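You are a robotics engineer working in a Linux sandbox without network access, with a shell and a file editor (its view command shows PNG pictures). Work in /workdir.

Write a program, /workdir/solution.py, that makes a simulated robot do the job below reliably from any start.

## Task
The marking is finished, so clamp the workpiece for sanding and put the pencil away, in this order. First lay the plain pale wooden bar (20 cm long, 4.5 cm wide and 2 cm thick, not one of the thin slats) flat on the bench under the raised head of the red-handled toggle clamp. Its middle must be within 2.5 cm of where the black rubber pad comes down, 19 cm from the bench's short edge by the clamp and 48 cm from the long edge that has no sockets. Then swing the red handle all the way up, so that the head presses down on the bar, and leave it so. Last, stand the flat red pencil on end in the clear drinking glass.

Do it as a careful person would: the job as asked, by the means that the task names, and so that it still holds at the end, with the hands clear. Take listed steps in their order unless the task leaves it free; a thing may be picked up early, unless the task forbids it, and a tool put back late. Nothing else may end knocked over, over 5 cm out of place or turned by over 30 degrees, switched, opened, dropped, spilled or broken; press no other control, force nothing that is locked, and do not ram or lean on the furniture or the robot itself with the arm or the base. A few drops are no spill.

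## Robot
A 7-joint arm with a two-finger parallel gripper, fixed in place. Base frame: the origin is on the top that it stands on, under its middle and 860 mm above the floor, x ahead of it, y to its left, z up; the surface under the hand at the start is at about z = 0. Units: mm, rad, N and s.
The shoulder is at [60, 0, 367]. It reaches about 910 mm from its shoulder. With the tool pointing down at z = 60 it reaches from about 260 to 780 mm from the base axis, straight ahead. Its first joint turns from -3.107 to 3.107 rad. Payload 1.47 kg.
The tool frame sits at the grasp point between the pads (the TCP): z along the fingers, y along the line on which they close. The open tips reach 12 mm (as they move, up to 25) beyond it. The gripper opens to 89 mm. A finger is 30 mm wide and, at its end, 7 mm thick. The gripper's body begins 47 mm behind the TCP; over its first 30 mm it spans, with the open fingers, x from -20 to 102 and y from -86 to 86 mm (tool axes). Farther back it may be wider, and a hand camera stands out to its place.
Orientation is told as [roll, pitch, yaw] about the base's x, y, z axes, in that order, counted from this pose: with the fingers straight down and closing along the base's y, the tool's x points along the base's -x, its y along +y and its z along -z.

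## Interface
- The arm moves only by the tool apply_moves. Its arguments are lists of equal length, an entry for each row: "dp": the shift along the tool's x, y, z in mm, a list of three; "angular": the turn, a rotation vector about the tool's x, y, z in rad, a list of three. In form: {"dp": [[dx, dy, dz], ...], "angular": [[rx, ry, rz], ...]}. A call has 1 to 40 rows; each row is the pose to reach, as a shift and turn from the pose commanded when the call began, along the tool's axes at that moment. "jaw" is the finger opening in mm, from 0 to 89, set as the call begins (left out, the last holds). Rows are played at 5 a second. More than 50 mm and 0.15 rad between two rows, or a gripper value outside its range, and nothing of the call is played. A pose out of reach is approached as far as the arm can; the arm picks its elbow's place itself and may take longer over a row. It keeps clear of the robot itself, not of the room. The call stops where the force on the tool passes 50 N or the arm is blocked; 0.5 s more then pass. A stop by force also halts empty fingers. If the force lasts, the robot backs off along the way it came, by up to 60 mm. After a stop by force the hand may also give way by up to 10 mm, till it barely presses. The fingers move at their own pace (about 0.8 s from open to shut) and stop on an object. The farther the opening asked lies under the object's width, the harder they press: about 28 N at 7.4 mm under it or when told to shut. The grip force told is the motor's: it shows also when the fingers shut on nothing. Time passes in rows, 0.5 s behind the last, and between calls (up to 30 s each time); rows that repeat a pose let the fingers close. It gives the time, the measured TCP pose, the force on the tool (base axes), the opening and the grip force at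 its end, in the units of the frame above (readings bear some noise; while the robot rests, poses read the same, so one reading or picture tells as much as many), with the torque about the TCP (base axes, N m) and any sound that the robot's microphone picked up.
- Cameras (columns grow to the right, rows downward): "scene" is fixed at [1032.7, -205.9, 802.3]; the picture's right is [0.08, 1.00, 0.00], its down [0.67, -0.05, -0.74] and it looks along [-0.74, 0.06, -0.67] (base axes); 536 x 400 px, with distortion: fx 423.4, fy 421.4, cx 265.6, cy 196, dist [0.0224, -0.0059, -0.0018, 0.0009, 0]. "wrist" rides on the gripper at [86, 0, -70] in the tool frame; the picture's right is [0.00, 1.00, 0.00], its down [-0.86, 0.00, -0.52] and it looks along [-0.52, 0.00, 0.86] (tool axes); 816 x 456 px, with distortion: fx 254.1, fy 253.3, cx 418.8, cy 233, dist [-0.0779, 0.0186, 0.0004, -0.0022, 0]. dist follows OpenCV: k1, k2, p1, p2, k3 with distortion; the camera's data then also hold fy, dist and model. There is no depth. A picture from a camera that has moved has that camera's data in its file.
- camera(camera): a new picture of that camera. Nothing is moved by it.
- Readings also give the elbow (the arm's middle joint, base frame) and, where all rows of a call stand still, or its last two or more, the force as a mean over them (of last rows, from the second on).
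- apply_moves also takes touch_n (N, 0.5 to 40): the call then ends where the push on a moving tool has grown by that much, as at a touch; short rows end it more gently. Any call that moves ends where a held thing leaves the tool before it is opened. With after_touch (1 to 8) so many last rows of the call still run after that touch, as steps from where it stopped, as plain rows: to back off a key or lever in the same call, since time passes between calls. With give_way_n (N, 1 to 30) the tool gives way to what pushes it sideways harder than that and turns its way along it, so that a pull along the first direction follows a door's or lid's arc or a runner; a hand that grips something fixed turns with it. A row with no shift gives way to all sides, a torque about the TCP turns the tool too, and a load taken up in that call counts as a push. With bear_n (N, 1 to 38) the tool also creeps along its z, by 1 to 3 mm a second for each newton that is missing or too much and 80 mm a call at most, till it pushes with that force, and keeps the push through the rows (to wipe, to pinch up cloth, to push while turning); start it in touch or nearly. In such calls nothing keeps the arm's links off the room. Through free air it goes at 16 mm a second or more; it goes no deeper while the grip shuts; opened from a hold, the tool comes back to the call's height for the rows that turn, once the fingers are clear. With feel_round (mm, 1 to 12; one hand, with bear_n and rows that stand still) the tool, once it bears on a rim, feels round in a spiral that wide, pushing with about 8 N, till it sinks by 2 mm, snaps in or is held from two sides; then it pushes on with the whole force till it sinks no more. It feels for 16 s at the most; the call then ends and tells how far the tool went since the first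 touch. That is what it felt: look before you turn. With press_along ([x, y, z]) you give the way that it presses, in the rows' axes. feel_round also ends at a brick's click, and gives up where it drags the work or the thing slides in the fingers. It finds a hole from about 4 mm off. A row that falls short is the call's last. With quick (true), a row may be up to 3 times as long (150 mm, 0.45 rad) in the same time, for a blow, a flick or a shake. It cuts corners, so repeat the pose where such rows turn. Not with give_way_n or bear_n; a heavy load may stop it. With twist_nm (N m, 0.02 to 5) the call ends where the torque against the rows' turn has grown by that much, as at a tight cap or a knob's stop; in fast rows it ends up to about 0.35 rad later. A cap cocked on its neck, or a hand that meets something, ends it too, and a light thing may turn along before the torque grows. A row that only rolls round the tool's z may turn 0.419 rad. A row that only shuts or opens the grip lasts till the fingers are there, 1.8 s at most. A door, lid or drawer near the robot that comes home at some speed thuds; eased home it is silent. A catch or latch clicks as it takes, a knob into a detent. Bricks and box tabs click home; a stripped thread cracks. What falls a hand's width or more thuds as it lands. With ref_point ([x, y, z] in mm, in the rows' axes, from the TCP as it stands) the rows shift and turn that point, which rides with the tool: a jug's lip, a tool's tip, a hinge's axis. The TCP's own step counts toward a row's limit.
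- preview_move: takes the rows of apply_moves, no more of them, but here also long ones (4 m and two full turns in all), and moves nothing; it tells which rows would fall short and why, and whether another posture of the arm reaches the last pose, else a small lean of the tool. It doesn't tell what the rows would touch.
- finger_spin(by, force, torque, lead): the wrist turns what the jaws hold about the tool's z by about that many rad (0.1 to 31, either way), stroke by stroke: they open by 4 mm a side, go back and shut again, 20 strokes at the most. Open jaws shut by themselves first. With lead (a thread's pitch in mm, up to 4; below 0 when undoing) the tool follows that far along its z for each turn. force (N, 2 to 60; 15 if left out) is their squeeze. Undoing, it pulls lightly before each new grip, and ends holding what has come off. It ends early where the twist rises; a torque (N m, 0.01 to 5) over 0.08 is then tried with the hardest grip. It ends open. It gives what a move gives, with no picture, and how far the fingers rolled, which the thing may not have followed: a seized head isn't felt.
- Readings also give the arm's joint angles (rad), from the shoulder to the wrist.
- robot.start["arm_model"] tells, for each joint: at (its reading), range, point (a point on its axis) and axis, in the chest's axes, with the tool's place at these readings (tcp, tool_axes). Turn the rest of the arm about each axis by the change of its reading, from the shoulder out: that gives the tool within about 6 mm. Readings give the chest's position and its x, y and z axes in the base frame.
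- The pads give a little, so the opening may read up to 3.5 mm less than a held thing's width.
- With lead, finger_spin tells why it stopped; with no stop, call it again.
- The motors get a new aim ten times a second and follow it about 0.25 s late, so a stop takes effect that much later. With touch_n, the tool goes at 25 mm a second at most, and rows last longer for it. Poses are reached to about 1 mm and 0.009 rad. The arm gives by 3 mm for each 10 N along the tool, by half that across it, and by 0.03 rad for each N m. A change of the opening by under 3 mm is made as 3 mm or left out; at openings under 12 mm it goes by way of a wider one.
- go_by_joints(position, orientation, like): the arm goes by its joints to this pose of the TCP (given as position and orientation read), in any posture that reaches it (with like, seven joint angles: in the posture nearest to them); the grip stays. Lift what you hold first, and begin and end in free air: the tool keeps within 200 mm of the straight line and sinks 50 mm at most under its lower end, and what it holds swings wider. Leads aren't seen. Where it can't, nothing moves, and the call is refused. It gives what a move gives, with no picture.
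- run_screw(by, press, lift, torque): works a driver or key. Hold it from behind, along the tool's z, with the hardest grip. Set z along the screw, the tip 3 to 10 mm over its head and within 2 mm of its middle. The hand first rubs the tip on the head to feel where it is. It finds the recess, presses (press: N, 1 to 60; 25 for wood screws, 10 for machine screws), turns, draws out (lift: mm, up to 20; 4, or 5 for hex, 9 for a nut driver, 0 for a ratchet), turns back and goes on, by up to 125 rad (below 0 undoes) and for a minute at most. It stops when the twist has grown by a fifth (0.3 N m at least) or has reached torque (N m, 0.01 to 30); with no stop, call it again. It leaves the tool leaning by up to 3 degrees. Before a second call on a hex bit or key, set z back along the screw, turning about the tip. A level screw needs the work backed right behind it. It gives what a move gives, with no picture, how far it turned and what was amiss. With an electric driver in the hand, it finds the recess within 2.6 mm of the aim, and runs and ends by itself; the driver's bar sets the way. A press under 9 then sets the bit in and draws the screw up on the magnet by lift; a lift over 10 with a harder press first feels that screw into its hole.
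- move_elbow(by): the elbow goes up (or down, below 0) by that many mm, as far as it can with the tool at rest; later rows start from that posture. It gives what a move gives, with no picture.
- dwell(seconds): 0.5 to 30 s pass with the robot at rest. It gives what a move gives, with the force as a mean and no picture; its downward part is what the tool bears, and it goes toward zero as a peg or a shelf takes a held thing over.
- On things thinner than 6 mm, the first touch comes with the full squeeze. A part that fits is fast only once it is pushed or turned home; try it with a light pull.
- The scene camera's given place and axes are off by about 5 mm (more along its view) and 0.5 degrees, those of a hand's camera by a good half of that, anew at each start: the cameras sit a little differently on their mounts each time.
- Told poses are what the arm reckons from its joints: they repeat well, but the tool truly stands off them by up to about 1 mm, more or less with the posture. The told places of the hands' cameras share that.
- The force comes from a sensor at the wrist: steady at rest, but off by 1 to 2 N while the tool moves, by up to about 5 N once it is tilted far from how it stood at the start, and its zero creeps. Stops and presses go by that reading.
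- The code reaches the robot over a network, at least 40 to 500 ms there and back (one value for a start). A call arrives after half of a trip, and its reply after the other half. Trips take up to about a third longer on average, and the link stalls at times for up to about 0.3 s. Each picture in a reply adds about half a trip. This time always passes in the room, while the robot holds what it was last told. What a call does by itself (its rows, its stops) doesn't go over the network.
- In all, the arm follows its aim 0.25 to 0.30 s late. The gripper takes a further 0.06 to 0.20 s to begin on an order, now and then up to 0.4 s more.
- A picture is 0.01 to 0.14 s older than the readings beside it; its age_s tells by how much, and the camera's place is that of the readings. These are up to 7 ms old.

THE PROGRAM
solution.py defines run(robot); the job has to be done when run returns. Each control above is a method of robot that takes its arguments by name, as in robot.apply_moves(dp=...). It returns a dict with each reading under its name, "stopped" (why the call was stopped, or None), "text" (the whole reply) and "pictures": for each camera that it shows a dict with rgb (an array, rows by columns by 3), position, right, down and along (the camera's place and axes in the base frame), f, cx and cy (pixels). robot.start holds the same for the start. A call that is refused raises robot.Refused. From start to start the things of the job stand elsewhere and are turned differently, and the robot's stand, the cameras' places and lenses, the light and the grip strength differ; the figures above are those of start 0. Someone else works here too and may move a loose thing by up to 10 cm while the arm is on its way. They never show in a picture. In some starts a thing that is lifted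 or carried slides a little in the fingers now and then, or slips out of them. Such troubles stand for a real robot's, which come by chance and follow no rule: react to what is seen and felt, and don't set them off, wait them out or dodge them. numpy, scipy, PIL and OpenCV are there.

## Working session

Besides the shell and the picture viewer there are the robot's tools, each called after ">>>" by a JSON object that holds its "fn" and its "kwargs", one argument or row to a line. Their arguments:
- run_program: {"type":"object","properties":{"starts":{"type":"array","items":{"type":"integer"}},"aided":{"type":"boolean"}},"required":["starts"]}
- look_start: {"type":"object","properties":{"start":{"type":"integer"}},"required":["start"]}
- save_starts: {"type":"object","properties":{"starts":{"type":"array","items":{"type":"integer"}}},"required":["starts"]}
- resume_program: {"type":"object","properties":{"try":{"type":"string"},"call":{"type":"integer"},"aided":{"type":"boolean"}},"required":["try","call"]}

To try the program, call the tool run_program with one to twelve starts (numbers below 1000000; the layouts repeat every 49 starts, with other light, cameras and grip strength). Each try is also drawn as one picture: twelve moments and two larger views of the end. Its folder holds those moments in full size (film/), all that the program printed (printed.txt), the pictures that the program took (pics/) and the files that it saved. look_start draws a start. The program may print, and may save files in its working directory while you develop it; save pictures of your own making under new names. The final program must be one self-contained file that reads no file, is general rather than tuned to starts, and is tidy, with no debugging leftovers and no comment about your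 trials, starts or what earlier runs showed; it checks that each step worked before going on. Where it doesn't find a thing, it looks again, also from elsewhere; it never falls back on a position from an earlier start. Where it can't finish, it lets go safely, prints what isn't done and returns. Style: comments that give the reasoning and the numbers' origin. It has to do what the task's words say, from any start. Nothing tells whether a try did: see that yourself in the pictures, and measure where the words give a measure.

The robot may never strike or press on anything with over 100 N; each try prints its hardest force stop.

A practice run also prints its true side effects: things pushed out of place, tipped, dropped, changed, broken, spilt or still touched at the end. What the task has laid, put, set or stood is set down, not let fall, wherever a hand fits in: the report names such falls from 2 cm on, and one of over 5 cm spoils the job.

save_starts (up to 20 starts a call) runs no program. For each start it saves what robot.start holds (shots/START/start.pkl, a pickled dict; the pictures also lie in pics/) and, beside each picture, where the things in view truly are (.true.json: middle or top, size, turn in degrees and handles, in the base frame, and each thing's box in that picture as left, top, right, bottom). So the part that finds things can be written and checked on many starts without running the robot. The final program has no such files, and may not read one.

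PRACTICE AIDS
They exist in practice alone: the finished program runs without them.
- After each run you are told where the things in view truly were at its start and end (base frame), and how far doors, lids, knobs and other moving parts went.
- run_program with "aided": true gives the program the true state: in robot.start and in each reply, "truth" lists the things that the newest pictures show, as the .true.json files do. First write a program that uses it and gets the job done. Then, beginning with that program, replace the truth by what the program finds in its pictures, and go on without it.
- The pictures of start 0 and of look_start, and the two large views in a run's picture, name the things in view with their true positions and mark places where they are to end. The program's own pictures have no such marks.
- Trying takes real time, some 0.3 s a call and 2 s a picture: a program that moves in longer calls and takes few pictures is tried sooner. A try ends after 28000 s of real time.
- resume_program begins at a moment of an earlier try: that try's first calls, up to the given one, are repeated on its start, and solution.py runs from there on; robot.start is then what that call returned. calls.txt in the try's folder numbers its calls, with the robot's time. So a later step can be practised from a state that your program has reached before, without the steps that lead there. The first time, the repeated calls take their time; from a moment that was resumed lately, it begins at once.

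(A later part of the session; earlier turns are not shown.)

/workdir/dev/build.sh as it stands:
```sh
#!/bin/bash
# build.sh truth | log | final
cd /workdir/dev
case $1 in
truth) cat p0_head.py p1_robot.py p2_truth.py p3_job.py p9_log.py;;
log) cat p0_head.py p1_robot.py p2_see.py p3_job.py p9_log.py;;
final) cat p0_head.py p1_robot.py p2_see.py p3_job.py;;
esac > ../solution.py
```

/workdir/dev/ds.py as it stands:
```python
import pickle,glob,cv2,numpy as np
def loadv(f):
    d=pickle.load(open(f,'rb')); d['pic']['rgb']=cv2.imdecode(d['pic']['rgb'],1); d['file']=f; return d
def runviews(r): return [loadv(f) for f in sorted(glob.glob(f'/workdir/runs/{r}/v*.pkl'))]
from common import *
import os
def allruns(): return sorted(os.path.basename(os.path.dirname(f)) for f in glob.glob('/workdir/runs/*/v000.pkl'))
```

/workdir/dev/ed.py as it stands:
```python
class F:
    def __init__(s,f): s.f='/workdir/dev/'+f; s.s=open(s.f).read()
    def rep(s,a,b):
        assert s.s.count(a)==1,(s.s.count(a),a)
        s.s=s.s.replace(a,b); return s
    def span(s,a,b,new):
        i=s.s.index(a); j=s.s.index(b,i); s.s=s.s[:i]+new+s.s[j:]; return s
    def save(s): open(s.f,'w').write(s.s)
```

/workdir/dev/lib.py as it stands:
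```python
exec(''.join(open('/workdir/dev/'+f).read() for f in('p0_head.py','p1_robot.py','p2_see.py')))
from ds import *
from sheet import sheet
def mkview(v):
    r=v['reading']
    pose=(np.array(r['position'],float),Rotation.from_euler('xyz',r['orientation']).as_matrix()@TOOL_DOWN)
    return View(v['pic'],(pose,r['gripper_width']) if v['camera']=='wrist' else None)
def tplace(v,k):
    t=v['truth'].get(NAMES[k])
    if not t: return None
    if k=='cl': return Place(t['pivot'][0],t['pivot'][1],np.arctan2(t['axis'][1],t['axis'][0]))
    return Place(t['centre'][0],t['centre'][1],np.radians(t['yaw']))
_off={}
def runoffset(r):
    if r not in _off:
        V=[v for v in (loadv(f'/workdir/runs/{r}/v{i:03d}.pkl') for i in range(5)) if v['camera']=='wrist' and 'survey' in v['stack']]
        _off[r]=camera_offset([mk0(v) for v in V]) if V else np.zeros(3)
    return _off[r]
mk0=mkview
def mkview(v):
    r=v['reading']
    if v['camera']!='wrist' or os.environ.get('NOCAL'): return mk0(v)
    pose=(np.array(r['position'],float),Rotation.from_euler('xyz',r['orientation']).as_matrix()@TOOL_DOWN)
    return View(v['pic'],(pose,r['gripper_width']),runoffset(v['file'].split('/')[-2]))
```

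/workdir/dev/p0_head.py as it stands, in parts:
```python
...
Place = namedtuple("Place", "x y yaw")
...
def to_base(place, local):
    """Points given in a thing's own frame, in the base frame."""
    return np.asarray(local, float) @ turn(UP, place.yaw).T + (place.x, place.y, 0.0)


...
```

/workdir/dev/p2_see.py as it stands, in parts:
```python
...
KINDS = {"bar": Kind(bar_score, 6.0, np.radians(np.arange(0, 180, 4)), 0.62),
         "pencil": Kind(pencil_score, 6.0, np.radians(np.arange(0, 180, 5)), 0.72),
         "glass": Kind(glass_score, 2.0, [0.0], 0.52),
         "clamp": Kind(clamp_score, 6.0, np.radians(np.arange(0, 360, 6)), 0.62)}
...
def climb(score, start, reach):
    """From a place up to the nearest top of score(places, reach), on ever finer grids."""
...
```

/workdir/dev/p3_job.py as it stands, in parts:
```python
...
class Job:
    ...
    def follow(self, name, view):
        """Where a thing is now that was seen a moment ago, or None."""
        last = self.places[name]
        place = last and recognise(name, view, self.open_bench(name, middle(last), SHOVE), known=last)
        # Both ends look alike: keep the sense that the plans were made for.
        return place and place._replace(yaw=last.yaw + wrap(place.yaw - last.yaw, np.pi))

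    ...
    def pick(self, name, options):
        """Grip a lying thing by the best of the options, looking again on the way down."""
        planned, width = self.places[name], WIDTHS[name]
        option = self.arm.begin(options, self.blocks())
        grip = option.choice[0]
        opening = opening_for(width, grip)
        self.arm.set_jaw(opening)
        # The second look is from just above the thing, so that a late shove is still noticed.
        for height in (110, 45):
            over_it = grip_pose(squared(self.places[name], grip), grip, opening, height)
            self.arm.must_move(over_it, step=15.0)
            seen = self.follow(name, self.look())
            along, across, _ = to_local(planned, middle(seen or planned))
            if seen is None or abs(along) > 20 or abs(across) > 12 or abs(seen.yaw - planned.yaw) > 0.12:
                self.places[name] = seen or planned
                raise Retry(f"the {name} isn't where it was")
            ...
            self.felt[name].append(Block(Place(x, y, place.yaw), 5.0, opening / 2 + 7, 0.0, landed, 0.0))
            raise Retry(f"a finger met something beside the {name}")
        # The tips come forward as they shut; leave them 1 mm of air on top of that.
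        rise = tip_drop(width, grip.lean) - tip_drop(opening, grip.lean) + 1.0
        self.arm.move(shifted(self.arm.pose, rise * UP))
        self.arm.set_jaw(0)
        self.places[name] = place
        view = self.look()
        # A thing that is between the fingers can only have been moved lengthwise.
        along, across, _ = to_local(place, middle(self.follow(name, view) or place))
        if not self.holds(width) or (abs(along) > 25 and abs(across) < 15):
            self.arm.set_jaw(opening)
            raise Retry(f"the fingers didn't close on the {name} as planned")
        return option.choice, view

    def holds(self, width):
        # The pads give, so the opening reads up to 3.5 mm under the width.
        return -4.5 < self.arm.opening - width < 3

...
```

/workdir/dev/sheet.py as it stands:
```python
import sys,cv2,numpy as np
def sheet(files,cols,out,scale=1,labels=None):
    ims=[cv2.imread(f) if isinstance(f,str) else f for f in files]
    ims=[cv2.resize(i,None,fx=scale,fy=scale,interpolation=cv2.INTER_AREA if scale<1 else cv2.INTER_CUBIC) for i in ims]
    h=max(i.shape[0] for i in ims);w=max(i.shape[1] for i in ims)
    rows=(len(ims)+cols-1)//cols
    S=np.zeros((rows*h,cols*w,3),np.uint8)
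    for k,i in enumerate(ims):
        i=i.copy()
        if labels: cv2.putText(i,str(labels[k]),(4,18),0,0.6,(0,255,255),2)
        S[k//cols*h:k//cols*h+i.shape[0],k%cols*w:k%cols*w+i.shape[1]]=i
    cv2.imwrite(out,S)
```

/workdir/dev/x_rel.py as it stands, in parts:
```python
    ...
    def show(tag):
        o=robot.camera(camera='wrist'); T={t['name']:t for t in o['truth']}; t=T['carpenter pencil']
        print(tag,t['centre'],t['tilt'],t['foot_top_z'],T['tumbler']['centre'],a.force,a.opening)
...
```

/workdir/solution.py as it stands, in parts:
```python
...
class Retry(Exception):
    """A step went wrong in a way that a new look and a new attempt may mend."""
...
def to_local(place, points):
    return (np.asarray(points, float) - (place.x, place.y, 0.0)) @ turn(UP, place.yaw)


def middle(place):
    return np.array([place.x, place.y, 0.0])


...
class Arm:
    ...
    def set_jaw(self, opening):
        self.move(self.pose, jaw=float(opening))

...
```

View /workdir/dev/a.png

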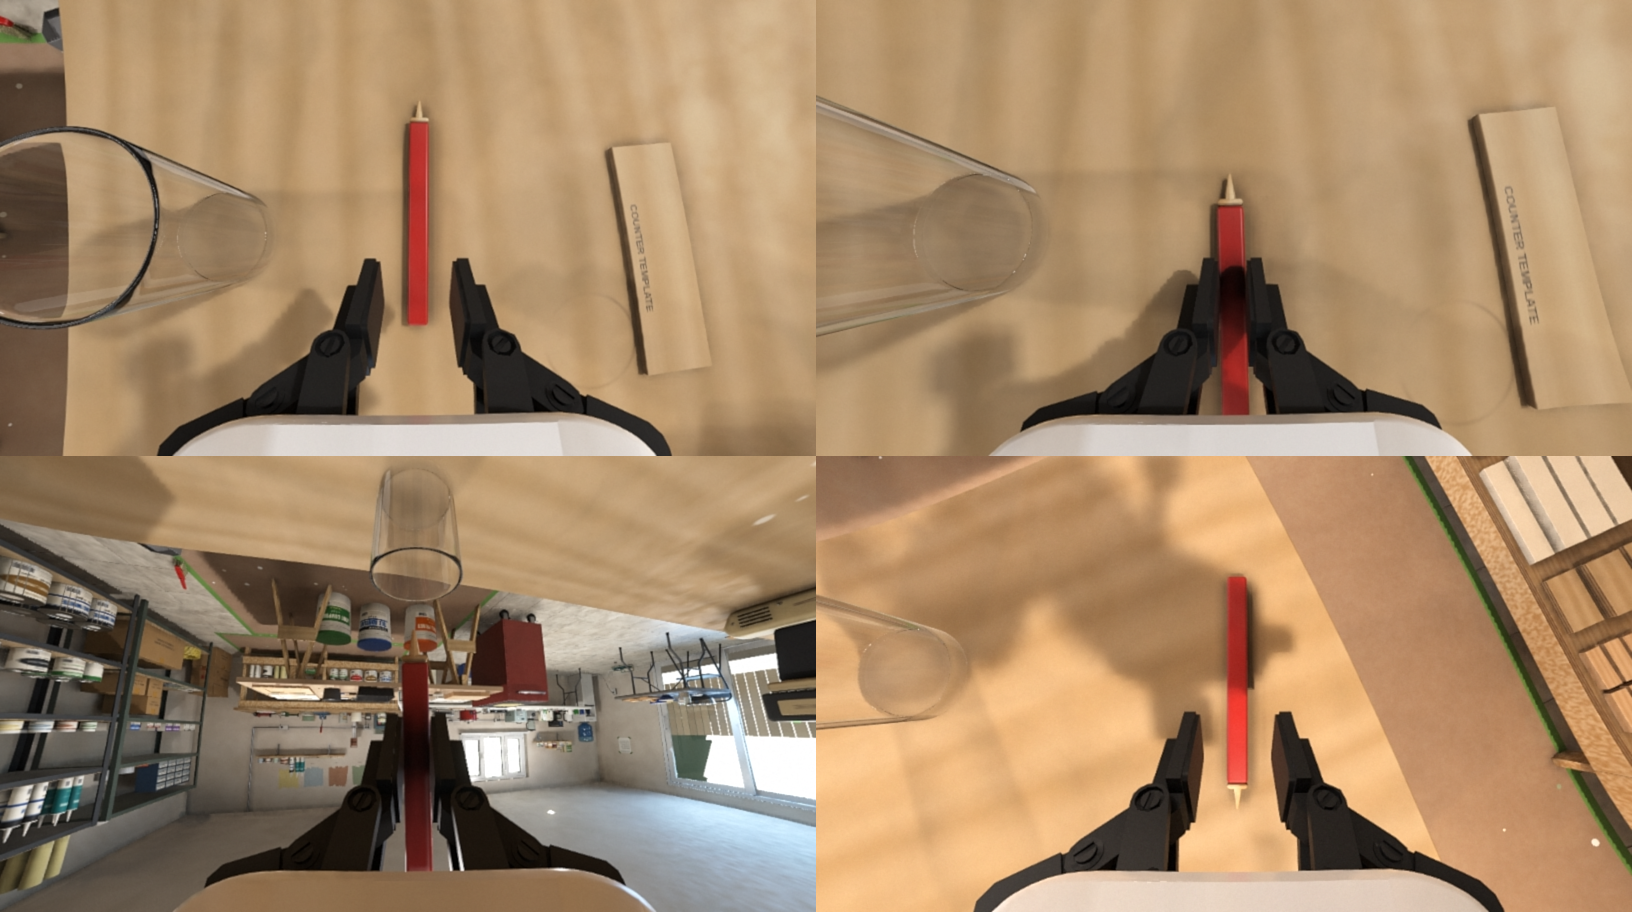

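```bash
cd /workdir/dev; cat > t_grip.py <<'EOF'
import sys
from lib import *
for name,k,st,wmax in (('pencil','pen','take_pencil',20),('bar','bar','lay_bar',50)):
  R=[]
  for r in [r for r in allruns() if r[:3]>='013' and r[:3] not in ('017','018','019')]:
    for f in sorted(glob.glob(f'/workdir/runs/{r}/v*.pkl')):
        v=pickle.load(open(f,'rb'))
        if st+'/pick' not in v['stack'] or not 5<v['reading']['gripper_width']<wmax: continue
        v=loadv(f); p=tplace(v,k); view=mkview(v)
        sc=functools.partial(KINDS[name].score,view); kn=lambda q:climb(sc,climb(sc,q,4.0)[1],2.0)[0]
        off=[kn(Place(*to_base(p,(d,0,0))[:2],p.yaw)) for d in (-80,-50,50,80)]
        R.append((round(kn(p),2),np.round(off,2).tolist(),r,f[-7:-4]))
  print(name,len(R),np.percentile([x[0] for x in R],[0,5,20,50]).round(2),'shifted',np.percentile([x[1] for x in R],[5,50,95,100],axis=0).round(2).T.tolist()); print(*sorted(R)[:6],sep='\n')
EOF
OMP_NUM_THREADS=1 python3 t_grip.py
```

```text
pencil 62 [0.45 0.83 0.86 0.86] shifted [[0.29, 0.38, 0.42, 0.42], [0.35, 0.42, 0.49, 0.5], [0.35, 0.38, 0.48, 0.51], [0.28, 0.3, 0.4, 0.43]]
(0.45, [0.27, 0.32, 0.24, 0.18], '021_start61', '019')
(0.79, [0.42, 0.48, 0.38, 0.26], '014_start16', '031')
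(0.82, [0.42, 0.48, 0.4, 0.24], '014_start16', '024')
(0.83, [0.32, 0.37, 0.43, 0.36], '020_start27', '028')
(0.84, [0.3, 0.35, 0.39, 0.29], '016_start7', '041')
(0.84, [0.32, 0.38, 0.43, 0.36], '016_start6', '034')
bar 73 [0.39 0.47 0.49 0.55] shifted [[0.25, 0.33, 0.42, 0.53], [0.27, 0.42, 0.51, 0.59], [0.23, 0.37, 0.51, 0.62], [0.24, 0.32, 0.42, 0.51]]
(0.39, [0.25, 0.31, 0.31, 0.27], '021_start70', '015')
(0.44, [0.27, 0.31, 0.29, 0.23], '020_start29', '011')
(0.46, [0.19, 0.28, 0.23, 0.23], '021_start59', '011')
(0.47, [0.2, 0.47, 0.23, 0.25], '021_start65', '011')
(0.47, [0.25, 0.31, 0.23, 0.24], '020_start31', '011')
(0.47, [0.32, 0.49, 0.3, 0.36], '014_start13', '020')
```

```bash
cd /workdir/dev; python3 - <<'EOF'
from ed import F
F('p3_job.py').span('''        # A thing that is between the fingers can only have been moved lengthwise.''','''            self.arm.set_jaw(opening)
            raise Retry(f"the fingers didn't''','''        # A thing that is between the fingers can only have been moved lengthwise. The hand hides
        # most of the bar now, but the pencil's long free end has to show.
        seen = self.follow(name, view)
        along, across, _ = to_local(place, middle(seen or place))
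        moved = (abs(along) > 25 and abs(across) < 15) if seen else name == "pencil"
        if moved or not self.holds(width):
''').save()
EOF
./build.sh log; python3 -m py_compile ../solution.py && echo ok; grep -n -A8 "A thing that is between" p3_job.py
```

```text
ok
360:        # A thing that is between the fingers can only have been moved lengthwise. The hand hides
361-        # most of the bar now, but the pencil's long free end has to show.
362-        seen = self.follow(name, view)
363-        along, across, _ = to_local(place, middle(seen or place))
364-        moved = (abs(along) > 25 and abs(across) < 15) if seen else name == "pencil"
365-        if moved or not self.holds(width):
366-            self.arm.set_jaw(opening)
367-            raise Retry(f"the fingers didn't close on the {name} as planned")
368-        return option.choice, view
```

>>> {"fn": "run_program", "kwargs": {
  "starts": [61,148,248,347,545,644,841,945,1142,1439,1538,1839],
  "aided": true
}}

```text
start 61: the program ran to its end; ended at 202 s after 103 calls; force stops 0; side effects: none; picture: runs/022_start61/film.png
truly, at the start (base frame, mm): burnt-ended scribe strip middle [441.0, -214.0, 10.0], turned -45.0 degrees; fitter's bench top top [750.0, -382.0, 0.0], turned -45.0 degrees; toggle clamp lever middle [313.0, 256.0, 80.0], turned to -0.0 degrees (shut 0.0, open 55.0); carpenter pencil middle [366.0, -234.0, 4.0], turned 128.0 degrees; tumbler middle [265.0, -329.0, 46.0], turned 133.0 degrees; countertop template strip middle [523.0, -141.0, 3.0], turned -45.0 degrees; glue gun switch middle [797.0, -45.0, 211.0], slid to 0.0 (shut 0.0, open 12.0); hot glue gun trigger middle [781.0, -94.0, 146.0], turned to -0.0 degrees (shut 0.0, open 18.0);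 screwdriver bit middle [556.0, -315.0, 19.0], turned to 0.0 degrees (shut 0.0, open 360.0); screwdriver direction switch middle [612.0, -354.0, 42.0], slid to 8.0 (shut 0.0, open 16.0); hot glue gun middle [793.0, -68.0, 130.0], turned -25.0 degrees
truly, at the end (base frame, mm): burnt-ended scribe strip middle [243.0, 185.0, 9.0], turned 135.0 degrees; toggle clamp lever middle [285.0, 228.0, 83.0], turned to 54.1 degrees (shut 0.0, open 55.0); carpenter pencil middle [251.0, -356.0, 84.0], turned 64.0 degrees; tumbler middle [265.0, -329.0, 46.0], turned 133.0 degrees
truly, parts that move: toggle clamp lever turns from 0 (shut) to 55 (open) degrees: -0 at the start, -0 to 54.2 on the way, 54.1 at the end; glue gun switch slides from 0 (shut) to 12 (open) mm: 0 at the start, 0 to 0 on the way, 0 at the end; hot glue gun trigger turns from 0 (shut) to 18 (open) degrees: -0 at the start, -0 to -0 on the way, -0 at the end; screwdriver bit turns from 0 (shut) to 360 (open) degrees: 0 at the start, 0 to 0 on the way, 0 at the end; screwdriver direction switch slides from 0 (shut) to 16 (open) mm: 8 at the start, 8 to 8 on the way, 8 at the end; left cleat screw slides from 0 (shut) to 17 (open) mm: 0 at the start, 0 to 0 on the way, 0 at the end; outlet test button slides from 0 (shut) to 3 (open) mm: -0 at the start, -0 to -0 on the way, -0 at the end; outlet reset button slides from 0 (shut) to 3 (open) mm: -0 at the start, -0 to -0 on the way, -0 at the end
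The job is done.
cpu 25

start 148: the program ran to its end; ended at 178 s after 99 calls; force stops 0; side effects: none; picture: runs/022_start148/film.png
truly, at the start (base frame, mm): burnt-ended scribe strip middle [472.0, 184.0, 10.0], turned -135.0 degrees; toggle clamp lever middle [751.0, 182.0, 80.0], turned to -0.0 degrees (shut 0.0, open 55.0); carpenter pencil middle [508.0, 525.0, 4.0], turned -60.0 degrees; tumbler middle [320.0, 277.0, 46.0], turned -111.0 degrees
truly, at the end (base frame, mm): burnt-ended scribe strip middle [679.0, 254.0, 9.0], turned -135.0 degrees; fitter's bench top top [113.0, -255.0, 0.0], turned -135.0 degrees; toggle clamp lever middle [723.0, 210.0, 83.0], turned to 54.0 degrees (shut 0.0, open 55.0); carpenter pencil middle [290.0, 270.0, 84.0], turned -166.0 degrees; tumbler middle [320.0, 277.0, 46.0], turned -111.0 degrees; countertop template strip middle [392.0, 173.0, 3.0], turned -135.0 degrees; screwdriver bit middle [180.0, -61.0, 19.0], turned to 0.0 degrees (shut 0.0, open 360.0)
truly, parts that move: toggle clamp lever turns from 0 (shut) to 55 (open) degrees: -0 at the start, -0 to 54.1 on the way, 54 at the end; outlet test button slides from 0 (shut) to 3 (open) mm: -0 at the start, -0 to -0 on the way, -0 at the end; outlet reset button slides from 0 (shut) to 3 (open) mm: -0 at the start, -0 to -0 on the way, -0 at the end; glue gun switch slides from 0 (shut) to 12 (open) mm: 0 at the start, 0 to 0 on the way, 0 at the end; hot glue gun trigger turns from 0 (shut) to 18 (open) degrees: -0 at the start, -0 to -0 on the way, -0 at the end; glue gun pack release button slides from 0 (shut) to 3 (open) mm: -0 at the start, -0 to -0 on the way, -0 at the end; sander pack release button slides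 from 0 (shut) to 3 (open) mm: -0 at the start, -0 to -0 on the way, -0 at the end; sander switch slides from 0 (shut) to 14 (open) mm: 0 at the start, 0 to 0 on the way, 0 at the end
The job is done.
cpu 26

start 248: the program ran to its end; ended at 215 s after 107 calls; force stops 0; side effects: none; picture: runs/022_start248/film.png
truly, at the start (base frame, mm): burnt-ended scribe strip middle [347.0, 169.0, 10.0], turned 135.0 degrees; toggle clamp lever middle [182.0, -398.0, 80.0], turned to -0.0 degrees (shut 0.0, open 55.0); carpenter pencil middle [506.0, -9.0, 4.0], turned -112.0 degrees; tumbler middle [62.0, 326.0, 46.0], turned -118.0 degrees
truly, at the end (base frame, mm): burnt-ended scribe strip middle [257.0, -326.0, 9.0], turned 135.0 degrees; fitter's bench top top [-255.0, 240.0, 0.0], turned 135.0 degrees; toggle clamp lever middle [210.0, -369.0, 83.0], turned to 54.1 degrees (shut 0.0, open 55.0); carpenter pencil middle [34.0, 340.0, 84.0], turned 154.0 degrees; tumbler middle [62.0, 326.0, 46.0], turned -118.0 degrees; countertop template strip middle [141.0, 169.0, 3.0], turned 135.0 degrees; screwdriver direction switch middle [-117.0, 213.0, 42.0], slid to 8.0 (shut 0.0, open 16.0); push-start screwdriver middle [-152.0, 233.0, 19.0], turned -38.0 degrees
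truly, parts that move: toggle clamp lever turns from 0 (shut) to 55 (open) degrees: -0 at the start, -0 to 54.1 on the way, 54.1 at the end; cordless drill trigger turns from 0 (shut) to 18 (open) degrees: -0 at the start, -0 to -0 on the way, -0 at the end; screwdriver direction switch slides from 0 (shut) to 16 (open) mm: 8 at the start, 8 to 8 on the way, 8 at the end; left cleat screw slides from 0 (shut) to 17 (open) mm: 0 at the start, 0 to 0 on the way, 0 at the end; middle cleat screw slides from 0 (shut) to 17 (open) mm: 0 at the start, 0 to 0 on the way, 0 at the end; outlet test button slides from 0 (shut) to 3 (open) mm: -0 at the start, -0 to -0 on the way, -0 at the end; outlet reset button slides from 0 (shut) to 3 (open) mm: -0 at the start, -0 to -0 on the way, -0 at the end
The job is done.
cpu 26

start 347: the program ran to its end; ended at 712 s after 443 calls; force stops 0; side effects: none; picture: runs/022_start347/film.png
truly, at the start (base frame, mm): burnt-ended scribe strip middle [238.0, -402.0, 10.0], turned 180.0 degrees; toggle clamp lever middle [510.0, -453.0, 80.0], turned to -0.0 degrees (shut 0.0, open 55.0); carpenter pencil middle [442.0, -45.0, 4.0], turned -59.0 degrees; tumbler middle [57.0, -357.0, 46.0], turned -169.0 degrees; countertop template strip middle [80.0, -263.0, 3.0], turned 180.0 degrees; battery charger middle [330.0, -600.0, 24.0], turned 180.0 degrees; charger cord middle [181.0, -595.0, 12.0]
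truly, at the end (base frame, mm): burnt-ended scribe strip middle [510.0, -349.0, 9.0], turned -180.0 degrees; toggle clamp lever middle [510.0, -413.0, 83.0], turned to 54.1 degrees (shut 0.0, open 55.0); carpenter pencil middle [509.0, -61.0, 7.0], turned -43.0 degrees; tumbler middle [57.0, -357.0, 46.0], turned -169.0 degrees
truly, parts that move: toggle clamp lever turns from 0 (shut) to 55 (open) degrees: -0 at the start, -0 to 54.1 on the way, 54.1 at the end; glue gun switch slides from 0 (shut) to 12 (open) mm: 0 at the start, 0 to 0 on the way, 0 at the end; outlet test button slides from 0 (shut) to 3 (open) mm: -0 at the start, -0 to -0 on the way, -0 at the end; outlet reset button slides from 0 (shut) to 3 (open) mm: -0 at the start, -0 to -0 on the way, -0 at the end; screwdriver bit turns from 0 (shut) to 360 (open) degrees: 0 at the start, 0 to 0 on the way, 0 at the end; hot glue gun trigger turns from 0 (shut) to 18 (open) degrees: -0 at the start, -0 to -0 on the way, -0 at the end; glue gun pack release button slides from 0 (shut) to 3 (open) mm: -0 at the start, -0 to -0 on the way, -0 at the end; sander pad slides from 0 (shut) to 1 (open) mm: -0 at the start, -0 to -0 on the way, -0 at the end
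stand_pencil: the fingers didn't close on the pencil as planned
stand_pencil: stopped in row 15: the held thing left the tool; the commanded pose is now the measured one
stand_pencil: the pencil isn't seen
stand_pencil: the pencil isn't where it was
stand_pencil: the pencil isn't seen
stand_pencil: the pencil isn't seen
stand_pencil: the pencil isn't seen
stand_pencil: the pencil isn't seen
stand_pencil: the pencil isn't where it was
Giving up: stand_pencil didn't succeed
Not done: standing the pencil in the glass
cpu 83

start 545: the program ran to its end; ended at 230 s after 115 calls; force stops 0; side effects: none; picture: runs/022_start545/film.png
truly, at the start (base frame, mm): burnt-ended scribe strip middle [457.0, 258.0, 10.0], turned -135.0 degrees; fitter's bench top top [184.0, -184.0, 0.0], turned -135.0 degrees; toggle clamp lever middle [822.0, 253.0, 80.0], turned to -0.0 degrees (shut 0.0, open 55.0); carpenter pencil middle [440.0, 426.0, 4.0], turned -29.0 degrees; tumbler middle [215.0, 184.0, 46.0], turned -134.0 degrees; countertop template strip middle [408.0, 59.0, 3.0], turned -135.0 degrees; screwdriver bit middle [250.0, 10.0, 19.0], turned to 0.0 degrees (shut 0.0, open 360.0); hot glue gun trigger middle [471.0, -215.0, 146.0], turned to -0.0 degrees (shut 0.0, open 18.0)
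truly, at the end (base frame, mm): burnt-ended scribe strip middle [751.0, 326.0, 9.0], turned 45.0 degrees; fitter's bench top top [184.0, -184.0, 0.0], turned -135.0 degrees; toggle clamp lever middle [794.0, 281.0, 83.0], turned to 54.1 degrees (shut 0.0, open 55.0); carpenter pencil middle [199.0, 157.0, 84.0], turned -121.0 degrees; tumbler middle [215.0, 184.0, 46.0], turned -134.0 degrees; screwdriver bit middle [250.0, 10.0, 19.0], turned to 0.0 degrees (shut 0.0, open 360.0); countertop template strip middle [408.0, 59.0, 3.0], turned -135.0 degrees; screwdriver direction switch middle [212.0, -46.0, 42.0], slid to 8.0 (shut 0.0, open 16.0); push-start screwdriver middle [191.0, -81.0, 19.0], turned 52.0 degrees; left cleat screw middle [296.0, -141.0, 46.0], slid to 0.0 (shut 0.0, open 17.0)
truly, parts that move: toggle clamp lever turns from 0 (shut) to 55 (open) degrees: -0 at the start, -0 to 54.2 on the way, 54.1 at the end; screwdriver bit turns from 0 (shut) to 360 (open) degrees: 0 at the start, 0 to 0 on the way, 0 at the end; hot glue gun trigger turns from 0 (shut) to 18 (open) degrees: -0 at the start, -0 to -0 on the way, -0 at the end; glue gun switch slides from 0 (shut) to 12 (open) mm: 0 at the start, 0 to 0 on the way, 0 at the end; outlet reset button slides from 0 (shut) to 3 (open) mm: -0 at the start, -0 to -0 on the way, -0 at the end; screwdriver direction switch slides from 0 (shut) to 16 (open) mm: 8 at the start, 8 to 8 on the way, 8 at the end; outlet test button slides from 0 (shut) to 3 (open) mm: -0 at the start, -0 to -0 on the way, -0 at the end; sander pack release button slides from 0 (shut) to 3 (open) mm: -0 at the start, -0 to -0 on the way, -0 at the end
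lay_bar: the bar isn't where it was
The job is done.
cpu 33

start 644: the program ran to its end; ended at 188 s after 101 calls; force stops 0; side effects: none; picture: runs/022_start644/film.png
truly, at the start (base frame, mm): burnt-ended scribe strip middle [361.0, 345.0, 10.0], turned -90.0 degrees; fitter's bench top top [260.0, -200.0, 0.0], turned -90.0 degrees; toggle clamp lever middle [403.0, 560.0, 80.0], turned to -0.0 degrees (shut 0.0, open 55.0); carpenter pencil middle [121.0, 452.0, 4.0], turned 72.0 degrees; tumbler middle [142.0, 275.0, 46.0], turned 8.0 degrees
truly, at the end (base frame, mm): burnt-ended scribe strip middle [299.0, 559.0, 9.0], turned -90.0 degrees; toggle clamp lever middle [363.0, 560.0, 83.0], turned to 54.1 degrees (shut 0.0, open 55.0); carpenter pencil middle [140.0, 245.0, 84.0], turned -91.0 degrees; tumbler middle [142.0, 275.0, 46.0], turned 8.0 degrees; countertop template strip middle [281.0, 130.0, 3.0], turned -90.0 degrees
truly, parts that move: toggle clamp lever turns from 0 (shut) to 55 (open) degrees: -0 at the start, -0 to 54.1 on the way, 54.1 at the end; glue gun switch slides from 0 (shut) to 12 (open) mm: 0 at the start, 0 to 0 on the way, 0 at the end; hot glue gun trigger turns from 0 (shut) to 18 (open) degrees: -0 at the start, -0 to -0 on the way, -0 at the end; outlet test button slides from 0 (shut) to 3 (open) mm: -0 at the start, -0 to -0 on the way, -0 at the end; outlet reset button slides from 0 (shut) to 3 (open) mm: -0 at the start, -0 to -0 on the way, -0 at the end; glue gun pack release button slides from 0 (shut) to 3 (open) mm: -0 at the start, -0 to -0 on the way, -0 at the end; sander pad slides from 0 (shut) to 1 (open) mm: -0 at the start, -0 to -0 on the way, -0 at the end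; left cleat screw slides from 0 (shut) to 17 (open) mm: 0 at the start, 0 to 0 on the way, 0 at the end
The job is done.
cpu 25

start 841: the program ran to its end; ended at 244 s after 132 calls; force stops 0; side effects: none; picture: runs/022_start841/film.png
truly, at the start (base frame, mm): burnt-ended scribe strip middle [416.0, 149.0, 10.0], turned 135.0 degrees; fitter's bench top top [-255.0, 382.0, 0.0], turned 135.0 degrees; toggle clamp lever middle [182.0, -256.0, 80.0], turned to -0.0 degrees (shut 0.0, open 55.0); carpenter pencil middle [330.0, 71.0, 4.0], turned -55.0 degrees; tumbler middle [86.0, 499.0, 46.0], turned -52.0 degrees; short drawer pull middle [164.0, -462.0, 10.0], turned -135.0 degrees; pull tray middle [141.0, -438.0, 20.0], turned -135.0 degrees; short drawer pull middle [137.0, -433.0, 10.0], turned -135.0 degrees; short drawer pull middle [108.0, -404.0, 10.0], turned -135.0 degrees
truly, at the end (base frame, mm): burnt-ended scribe strip middle [256.0, -186.0, 9.0], turned 135.0 degrees; fitter's bench top top [-255.0, 382.0, 0.0], turned 135.0 degrees; toggle clamp lever middle [210.0, -228.0, 83.0], turned to 54.1 degrees (shut 0.0, open 55.0); carpenter pencil middle [94.0, 529.0, 84.0], turned 74.0 degrees; tumbler middle [86.0, 499.0, 46.0], turned -52.0 degrees; countertop template strip middle [120.0, 290.0, 3.0], turned 135.0 degrees; screwdriver direction switch middle [-117.0, 354.0, 42.0], slid to 8.0 (shut 0.0, open 16.0); screwdriver bit middle [-61.0, 315.0, 19.0], turned to 0.0 degrees (shut 0.0, open 360.0); push-start screwdriver middle [-152.0, 375.0, 19.0], turned -38.0 degrees; left cleat screw middle [-211.0, 270.0, 46.0], slid to 0.0 (shut 0.0, open 17.0); screwdriver cell middle [-237.0, 430.0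, 19.0], turned -33.0 degrees
truly, parts that move: toggle clamp lever turns from 0 (shut) to 55 (open) degrees: -0 at the start, -0 to 54.1 on the way, 54.1 at the end; outlet test button slides from 0 (shut) to 3 (open) mm: -0 at the start, -0 to -0 on the way, -0 at the end; screwdriver bit turns from 0 (shut) to 360 (open) degrees: 0 at the start, 0 to 0 on the way, 0 at the end; middle cleat screw slides from 0 (shut) to 17 (open) mm: 0 at the start, 0 to 0 on the way, 0 at the end; cordless drill trigger turns from 0 (shut) to 18 (open) degrees: -0 at the start, -0 to -0 on the way, -0 at the end; screwdriver direction switch slides from 0 (shut) to 16 (open) mm: 8 at the start, 8 to 8 on the way, 8 at the end; left cleat screw slides from 0 (shut) to 17 (open) mm: 0 at the start, 0 to 0 on the way, 0 at the end
lay_bar: stopped in row 1: the held thing left the tool; the commanded pose is now the measured one
The job is done.
cpu 28

start 945: the program ran to its end; ended at 319 s after 182 calls; force stops 0; side effects: none; picture: runs/022_start945/film.png
truly, at the start (base frame, mm): burnt-ended scribe strip middle [445.0, -111.0, 10.0], turned -90.0 degrees; fitter's bench top top [260.0, -750.0, 0.0], turned -90.0 degrees; toggle clamp lever middle [403.0, 10.0, 80.0], turned to -0.0 degrees (shut 0.0, open 55.0); carpenter pencil middle [196.0, -294.0, 4.0], turned 66.0 degrees; tumbler middle [10.0, -439.0, 46.0], turned -67.0 degrees; glue gun switch middle [531.0, -546.0, 211.0], slid to 0.0 (shut 0.0, open 12.0); hot glue gun trigger middle [485.0, -569.0, 146.0], turned to -0.0 degrees (shut 0.0, open 18.0); hot glue gun middle [512.0, -559.0, 130.0], turned -70.0 degrees; outlet test button middle [606.0, -356.0, 68.0], slid to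 -0.0 (shut 0.0, open 3.0); outlet reset button middle [606.0, -384.0, 68.0], slid to -0.0 (shut 0.0, open 3.0); countertop template strip middle [327.0, -420.0, 3.0], turned -90.0 degrees; charger plug middle [584.0, -370.0, 38.0], turned -90.0 degrees; charger cord middle [545.0, -319.0, 12.0]; battery charger middle [550.0, -170.0, 24.0], turned -90.0 degrees; bench drop cord middle [674.0, -385.0, 668.0]; battery pack middle [510.0, -560.0, 25.0], turned -70.0 degrees
truly, at the end (base frame, mm): burnt-ended scribe strip middle [301.0, 9.0, 9.0], turned -90.0 degrees; fitter's bench top top [260.0, -750.0, 0.0], turned -90.0 degrees; toggle clamp lever middle [363.0, 10.0, 83.0], turned to 54.1 degrees (shut 0.0, open 55.0); carpenter pencil middle [25.0, -465.0, 84.0], turned -56.0 degrees; tumbler middle [10.0, -439.0, 46.0], turned -67.0 degrees; screwdriver bit middle [170.0, -566.0, 19.0], turned to 0.0 degrees (shut 0.0, open 360.0); screwdriver direction switch middle [182.0, -633.0, 42.0], slid to 8.0 (shut 0.0, open 16.0); countertop template strip middle [327.0, -420.0, 3.0], turned -90.0 degrees; push-start screwdriver middle [192.0, -672.0, 19.0], turned 97.0 degrees
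truly, parts that move: toggle clamp lever turns from 0 (shut) to 55 (open) degrees: -0 at the start, -0 to 54.2 on the way, 54.1 at the end; glue gun switch slides from 0 (shut) to 12 (open) mm: 0 at the start, 0 to 0 on the way, 0 at the end; hot glue gun trigger turns from 0 (shut) to 18 (open) degrees: -0 at the start, -0 to -0 on the way, -0 at the end; outlet test button slides from 0 (shut) to 3 (open) mm: -0 at the start, -0 to -0 on the way, -0 at the end; outlet reset button slides from 0 (shut) to 3 (open) mm: -0 at the start, -0 to -0 on the way, -0 at the end; screwdriver bit turns from 0 (shut) to 360 (open) degrees: 0 at the start, 0 to 0 on the way, 0 at the end; screwdriver direction switch slides from 0 (shut) to 16 (open) mm: 8 at the start, 8 to 8 on the way, 8 at the end; left cleat screw slides from 0 (shut) to 17 (open) mm: 0 at the start, 0 to 0 on the way, 0 at the end
stand_pencil: the fingers didn't close on the pencil as planned
stand_pencil: stopped in row 10: the held thing left the tool; the commanded pose is now the measured one
The job is done.
cpu 40

start 1142: the program ran to its end; ended at 325 s after 177 calls; force stops 0; side effects: none; picture: runs/022_start1142/film.png
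truly, at the start (base frame, mm): burnt-ended scribe strip middle [656.0, 426.0, 10.0], turned -135.0 degrees; toggle clamp lever middle [822.0, 182.0, 80.0], turned to -0.0 degrees (shut 0.0, open 55.0); carpenter pencil middle [492.0, 408.0, 4.0], turned -92.0 degrees; tumbler middle [235.0, 249.0, 46.0], turned -63.0 degrees; countertop template strip middle [479.0, 190.0, 3.0], turned -135.0 degrees; glue gun switch middle [520.0, -302.0, 211.0], slid to 0.0 (shut 0.0, open 12.0); hot glue gun trigger middle [471.0, -286.0, 146.0], turned to -0.0 degrees (shut 0.0, open 18.0); screwdriver bit middle [250.0, -61.0, 19.0], turned to 0.0 degrees (shut 0.0, open 360.0); hot glue gun middle [497.0, -298.0, 130.0], turned -115.0 degrees; left cleat screw middle [296.0, -211.0, 46.0], slid to 0.0 (shut 0.0, open 17.0); screwdriver direction switch middle [212.0, -117.0, 42.0], slid to 8.0 (shut 0.0, open 16.0); charger cord middle [690.0, -151.0, 12.0]; outlet test button middle [708.0, -221.0, 68.0], slid to -0.0 (shut 0.0, open 3.0); outlet reset button middle [688.0, -241.0, 68.0], slid to -0.0 (shut 0.0, open 3.0); charger plug middle [681.0, -215.0, 38.0], turned -135.0 degrees; battery pack middle [495.0, -297.0, 25.0], turned -115.0 degrees
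truly, at the end (base frame, mm): burnt-ended scribe strip middle [749.0, 255.0, 9.0], turned -135.0 degrees; fitter's bench top top [184.0, -255.0, 0.0], turned -135.0 degrees; toggle clamp lever middle [794.0, 211.0, 83.0], turned to 54.1 degrees (shut 0.0, open 55.0); carpenter pencil middle [212.0, 228.0, 84.0], turned -137.0 degrees; tumbler middle [235.0, 249.0, 46.0], turned -63.0 degrees; countertop template strip middle [479.0, 190.0, 3.0], turned -135.0 degrees; screwdriver bit middle [250.0, -61.0, 19.0], turned to 0.0 degrees (shut 0.0, open 360.0)
truly, parts that move: toggle clamp lever turns from 0 (shut) to 55 (open) degrees: -0 at the start, -0 to 54.1 on the way, 54.1 at the end; glue gun switch slides from 0 (shut) to 12 (open) mm: 0 at the start, 0 to 0 on the way, 0 at the end; hot glue gun trigger turns from 0 (shut) to 18 (open) degrees: -0 at the start, -0 to -0 on the way, -0 at the end; screwdriver bit turns from 0 (shut) to 360 (open) degrees: 0 at the start, 0 to 0 on the way, 0 at the end; left cleat screw slides from 0 (shut) to 17 (open) mm: 0 at the start, 0 to 0 on the way, 0 at the end; screwdriver direction switch slides from 0 (shut) to 16 (open) mm: 8 at the start, 8 to 8 on the way, 8 at the end; outlet test button slides from 0 (shut) to 3 (open) mm: -0 at the start, -0 to -0 on the way, -0 at the end; outlet reset button slides from 0 (shut) to 3 (open) mm: -0 at the start, -0 to -0 on the way, -0 at the end
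lay_bar: stopped in row 2: the held thing left the tool; the commanded pose is now the measured one
lay_bar: stopped in row 1: the held thing left the tool; the commanded pose is now the measured one
stand_pencil: stopped in row 5: the held thing left the tool; the commanded pose is now the measured one
The job is done.
cpu 41

start 1439: the program ran to its end; ended at 186 s after 102 calls; force stops 0; side effects: none; picture: runs/022_start1439/film.png
truly, at the start (base frame, mm): burnt-ended scribe strip middle [328.0, 116.0, 10.0], turned -45.0 degrees; toggle clamp lever middle [313.0, 256.0, 80.0], turned to -0.0 degrees (shut 0.0, open 55.0); carpenter pencil middle [222.0, -225.0, 4.0], turned 171.0 degrees; tumbler middle [433.0, -269.0, 46.0], turned 56.0 degrees; battery charger middle [544.0, 233.0, 24.0], turned -45.0 degrees; short drawer pull middle [387.0, 404.0, 10.0], turned 45.0 degrees; short drawer pull middle [358.0, 433.0, 10.0], turned 45.0 degrees; pull tray middle [354.0, 438.0, 20.0], turned 45.0 degrees; short drawer pull middle [331.0, 462.0, 10.0], turned 45.0 degrees
truly, at the end (base frame, mm): burnt-ended scribe strip middle [241.0, 184.0, 9.0], turned -45.0 degrees; toggle clamp lever middle [285.0, 228.0, 83.0], turned to 54.1 degrees (shut 0.0, open 55.0); carpenter pencil middle [443.0, -240.0, 84.0], turned -110.0 degrees; tumbler middle [433.0, -269.0, 46.0], turned 56.0 degrees; screwdriver bit middle [556.0, -315.0, 19.0], turned to 0.0 degrees (shut 0.0, open 360.0); screwdriver direction switch middle [612.0, -354.0, 42.0], slid to 8.0 (shut 0.0, open 16.0); countertop template strip middle [506.0, -159.0, 3.0], turned -45.0 degrees; left cleat screw middle [706.0, -270.0, 46.0], slid to 0.0 (shut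 0.0, open 17.0); push-start screwdriver middle [647.0, -375.0, 19.0], turned 142.0 degrees; hot glue gun trigger middle [781.0, -94.0, 146.0], turned to -0.0 degrees (shut 0.0, open 18.0); glue gun switch middle [797.0, -46.0, 211.0], slid to 0.0 (shut 0.0, open 12.0); hot glue gun middle [793.0, -68.0, 130.0], turned -25.0 degrees; screwdriver cell middle [732.0, -430.0, 19.0], turned 147.0 degrees; island cleat middle [781.0, -350.0, 19.0], turned -47.0 degrees
truly, parts that move: toggle clamp lever turns from 0 (shut) to 55 (open) degrees: -0 at the start, -0 to 54.2 on the way, 54.1 at the end; outlet test button slides from 0 (shut) to 3 (open) mm: -0 at the start, -0 to -0 on the way, -0 at the end; glue gun switch slides from 0 (shut) to 12 (open) mm: 0 at the start, 0 to 0 on the way, 0 at the end; hot glue gun trigger turns from 0 (shut) to 18 (open) degrees: -0 at the start, -0 to -0 on the way, -0 at the end; outlet reset button slides from 0 (shut) to 3 (open) mm: -0 at the start, -0 to -0 on the way, -0 at the end; screwdriver bit turns from 0 (shut) to 360 (open) degrees: 0 at the start, 0 to 0 on the way, 0 at the end; screwdriver direction switch slides from 0 (shut) to 16 (open) mm: 8 at the start, 8 to 8 on the way, 8 at the end; left cleat screw slides from 0 (shut) to 17 (open) mm: 0 at the start, 0 to 0 on the way, 0 at the end
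The job is done.
cpu 23

start 1538: the program ran to its end; ended at 334 s after 168 calls; force stops 0; side effects: none; picture: runs/022_start1538/film.png
truly, at the start (base frame, mm): burnt-ended scribe strip middle [289.0, -337.0, 10.0], turned 135.0 degrees; toggle clamp lever middle [182.0, -751.0, 80.0], turned to -0.0 degrees (shut 0.0, open 55.0); carpenter pencil middle [440.0, -319.0, 4.0], turned -19.0 degrees; tumbler middle [328.0, -214.0, 46.0], turned -68.0 degrees; countertop template strip middle [138.0, -357.0, 3.0], turned 135.0 degrees; screwdriver bit middle [-61.0, -180.0, 19.0], turned to 0.0 degrees (shut 0.0, open 360.0)
truly, at the end (base frame, mm): burnt-ended scribe strip middle [254.0, -677.0, 9.0], turned -45.0 degrees; fitter's bench top top [-255.0, -113.0, 0.0], turned 135.0 degrees; toggle clamp lever middle [210.0, -723.0, 83.0], turned to 54.1 degrees (shut 0.0, open 55.0); carpenter pencil middle [348.0, -190.0, 84.0], turned 50.0 degrees; tumbler middle [328.0, -214.0, 46.0], turned -68.0 degrees; countertop template strip middle [138.0, -357.0, 3.0], turned 135.0 degrees
truly, parts that move: toggle clamp lever turns from 0 (shut) to 55 (open) degrees: -0 at the start, -0 to 54.2 on the way, 54.1 at the end; screwdriver bit turns from 0 (shut) to 360 (open) degrees: 0 at the start, 0 to 0 on the way, 0 at the end; outlet test button slides from 0 (shut) to 3 (open) mm: -0 at the start, -0 to -0 on the way, -0 at the end; screwdriver direction switch slides from 0 (shut) to 16 (open) mm: 8 at the start, 8 to 8 on the way, 8 at the end; outlet reset button slides from 0 (shut) to 3 (open) mm: -0 at the start, -0 to -0 on the way, -0 at the end
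lay_bar: stopped in row 1: the held thing left the tool; the commanded pose is now the measured one
lay_bar: stopped in row 9: the held thing left the tool; the commanded pose is now the measured one
lay_bar: stopped in row 3: the held thing left the tool; the commanded pose is now the measured one
The job is done.
cpu 38

start 1839: the program ran to its end; ended at 235 s after 103 calls; force stops 0; side effects: none; picture: runs/022_start1839/film.png
truly, at the start (base frame, mm): burnt-ended scribe strip middle [293.0, -93.0, 10.0], turned -45.0 degrees; fitter's bench top top [750.0, -382.0, 0.0], turned -45.0 degrees; toggle clamp lever middle [313.0, 256.0, 80.0], turned to -0.0 degrees (shut 0.0, open 55.0); carpenter pencil middle [187.0, -343.0, 4.0], turned -106.0 degrees; tumbler middle [555.0, -428.0, 46.0], turned -117.0 degrees; countertop template strip middle [507.0, -157.0, 3.0], turned -45.0 degrees
truly, at the end (base frame, mm): burnt-ended scribe strip middle [239.0, 184.0, 9.0], turned -45.0 degrees; fitter's bench top top [750.0, -382.0, 0.0], turned -45.0 degrees; toggle clamp lever middle [285.0, 228.0, 83.0], turned to 54.1 degrees (shut 0.0, open 55.0); carpenter pencil middle [573.0, -453.0, 84.0], turned -52.0 degrees; tumbler middle [555.0, -428.0, 46.0], turned -117.0 degrees; screwdriver direction switch middle [612.0, -354.0, 42.0], slid to 8.0 (shut 0.0, open 16.0); screwdriver bit middle [556.0, -315.0, 19.0], turned to 0.0 degrees (shut 0.0, open 360.0); push-start screwdriver middle [647.0, -374.0, 19.0], turned 142.0 degrees; left cleat screw middle [706.0, -269.0, 46.0], slid to 0.0 (shut 0.0, open 17.0); screwdriver cell middle [733.0, -430.0, 19.0], turned 147.0 degrees; countertop template strip middle [507.0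, -157.0, 3.0], turned -45.0 degrees; middle cleat screw middle [781.0, -350.0, 46.0], slid to 0.0 (shut 0.0, open 17.0); island cleat middle [781.0, -350.0, 19.0], turned -47.0 degrees; spare sanding plate middle [782.0, -541.0, 2.0], turned -38.0 degrees; hot glue gun trigger middle [781.0, -94.0, 146.0], turned to -0.0 degrees (shut 0.0, open 18.0)
truly, parts that move: toggle clamp lever turns from 0 (shut) to 55 (open) degrees: -0 at the start, -0 to 54.2 on the way, 54.1 at the end; screwdriver bit turns from 0 (shut) to 360 (open) degrees: 0 at the start, 0 to 0 on the way, 0 at the end; screwdriver direction switch slides from 0 (shut) to 16 (open) mm: 8 at the start, 8 to 8 on the way, 8 at the end; left cleat screw slides from 0 (shut) to 17 (open) mm: 0 at the start, 0 to 0 on the way, 0 at the end; hot glue gun trigger turns from 0 (shut) to 18 (open) degrees: -0 at the start, -0 to -0 on the way, -0 at the end; glue gun switch slides from 0 (shut) to 12 (open) mm: 0 at the start, 0 to 0 on the way, 0 at the end; outlet test button slides from 0 (shut) to 3 (open) mm: -0 at the start, -0 to -0 on the way, -0 at the end; outlet reset button slides from 0 (shut) to 3 (open) mm: -0 at the start, -0 to -0 on the way, -0 at the end
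The job is done.
cpu 24
```

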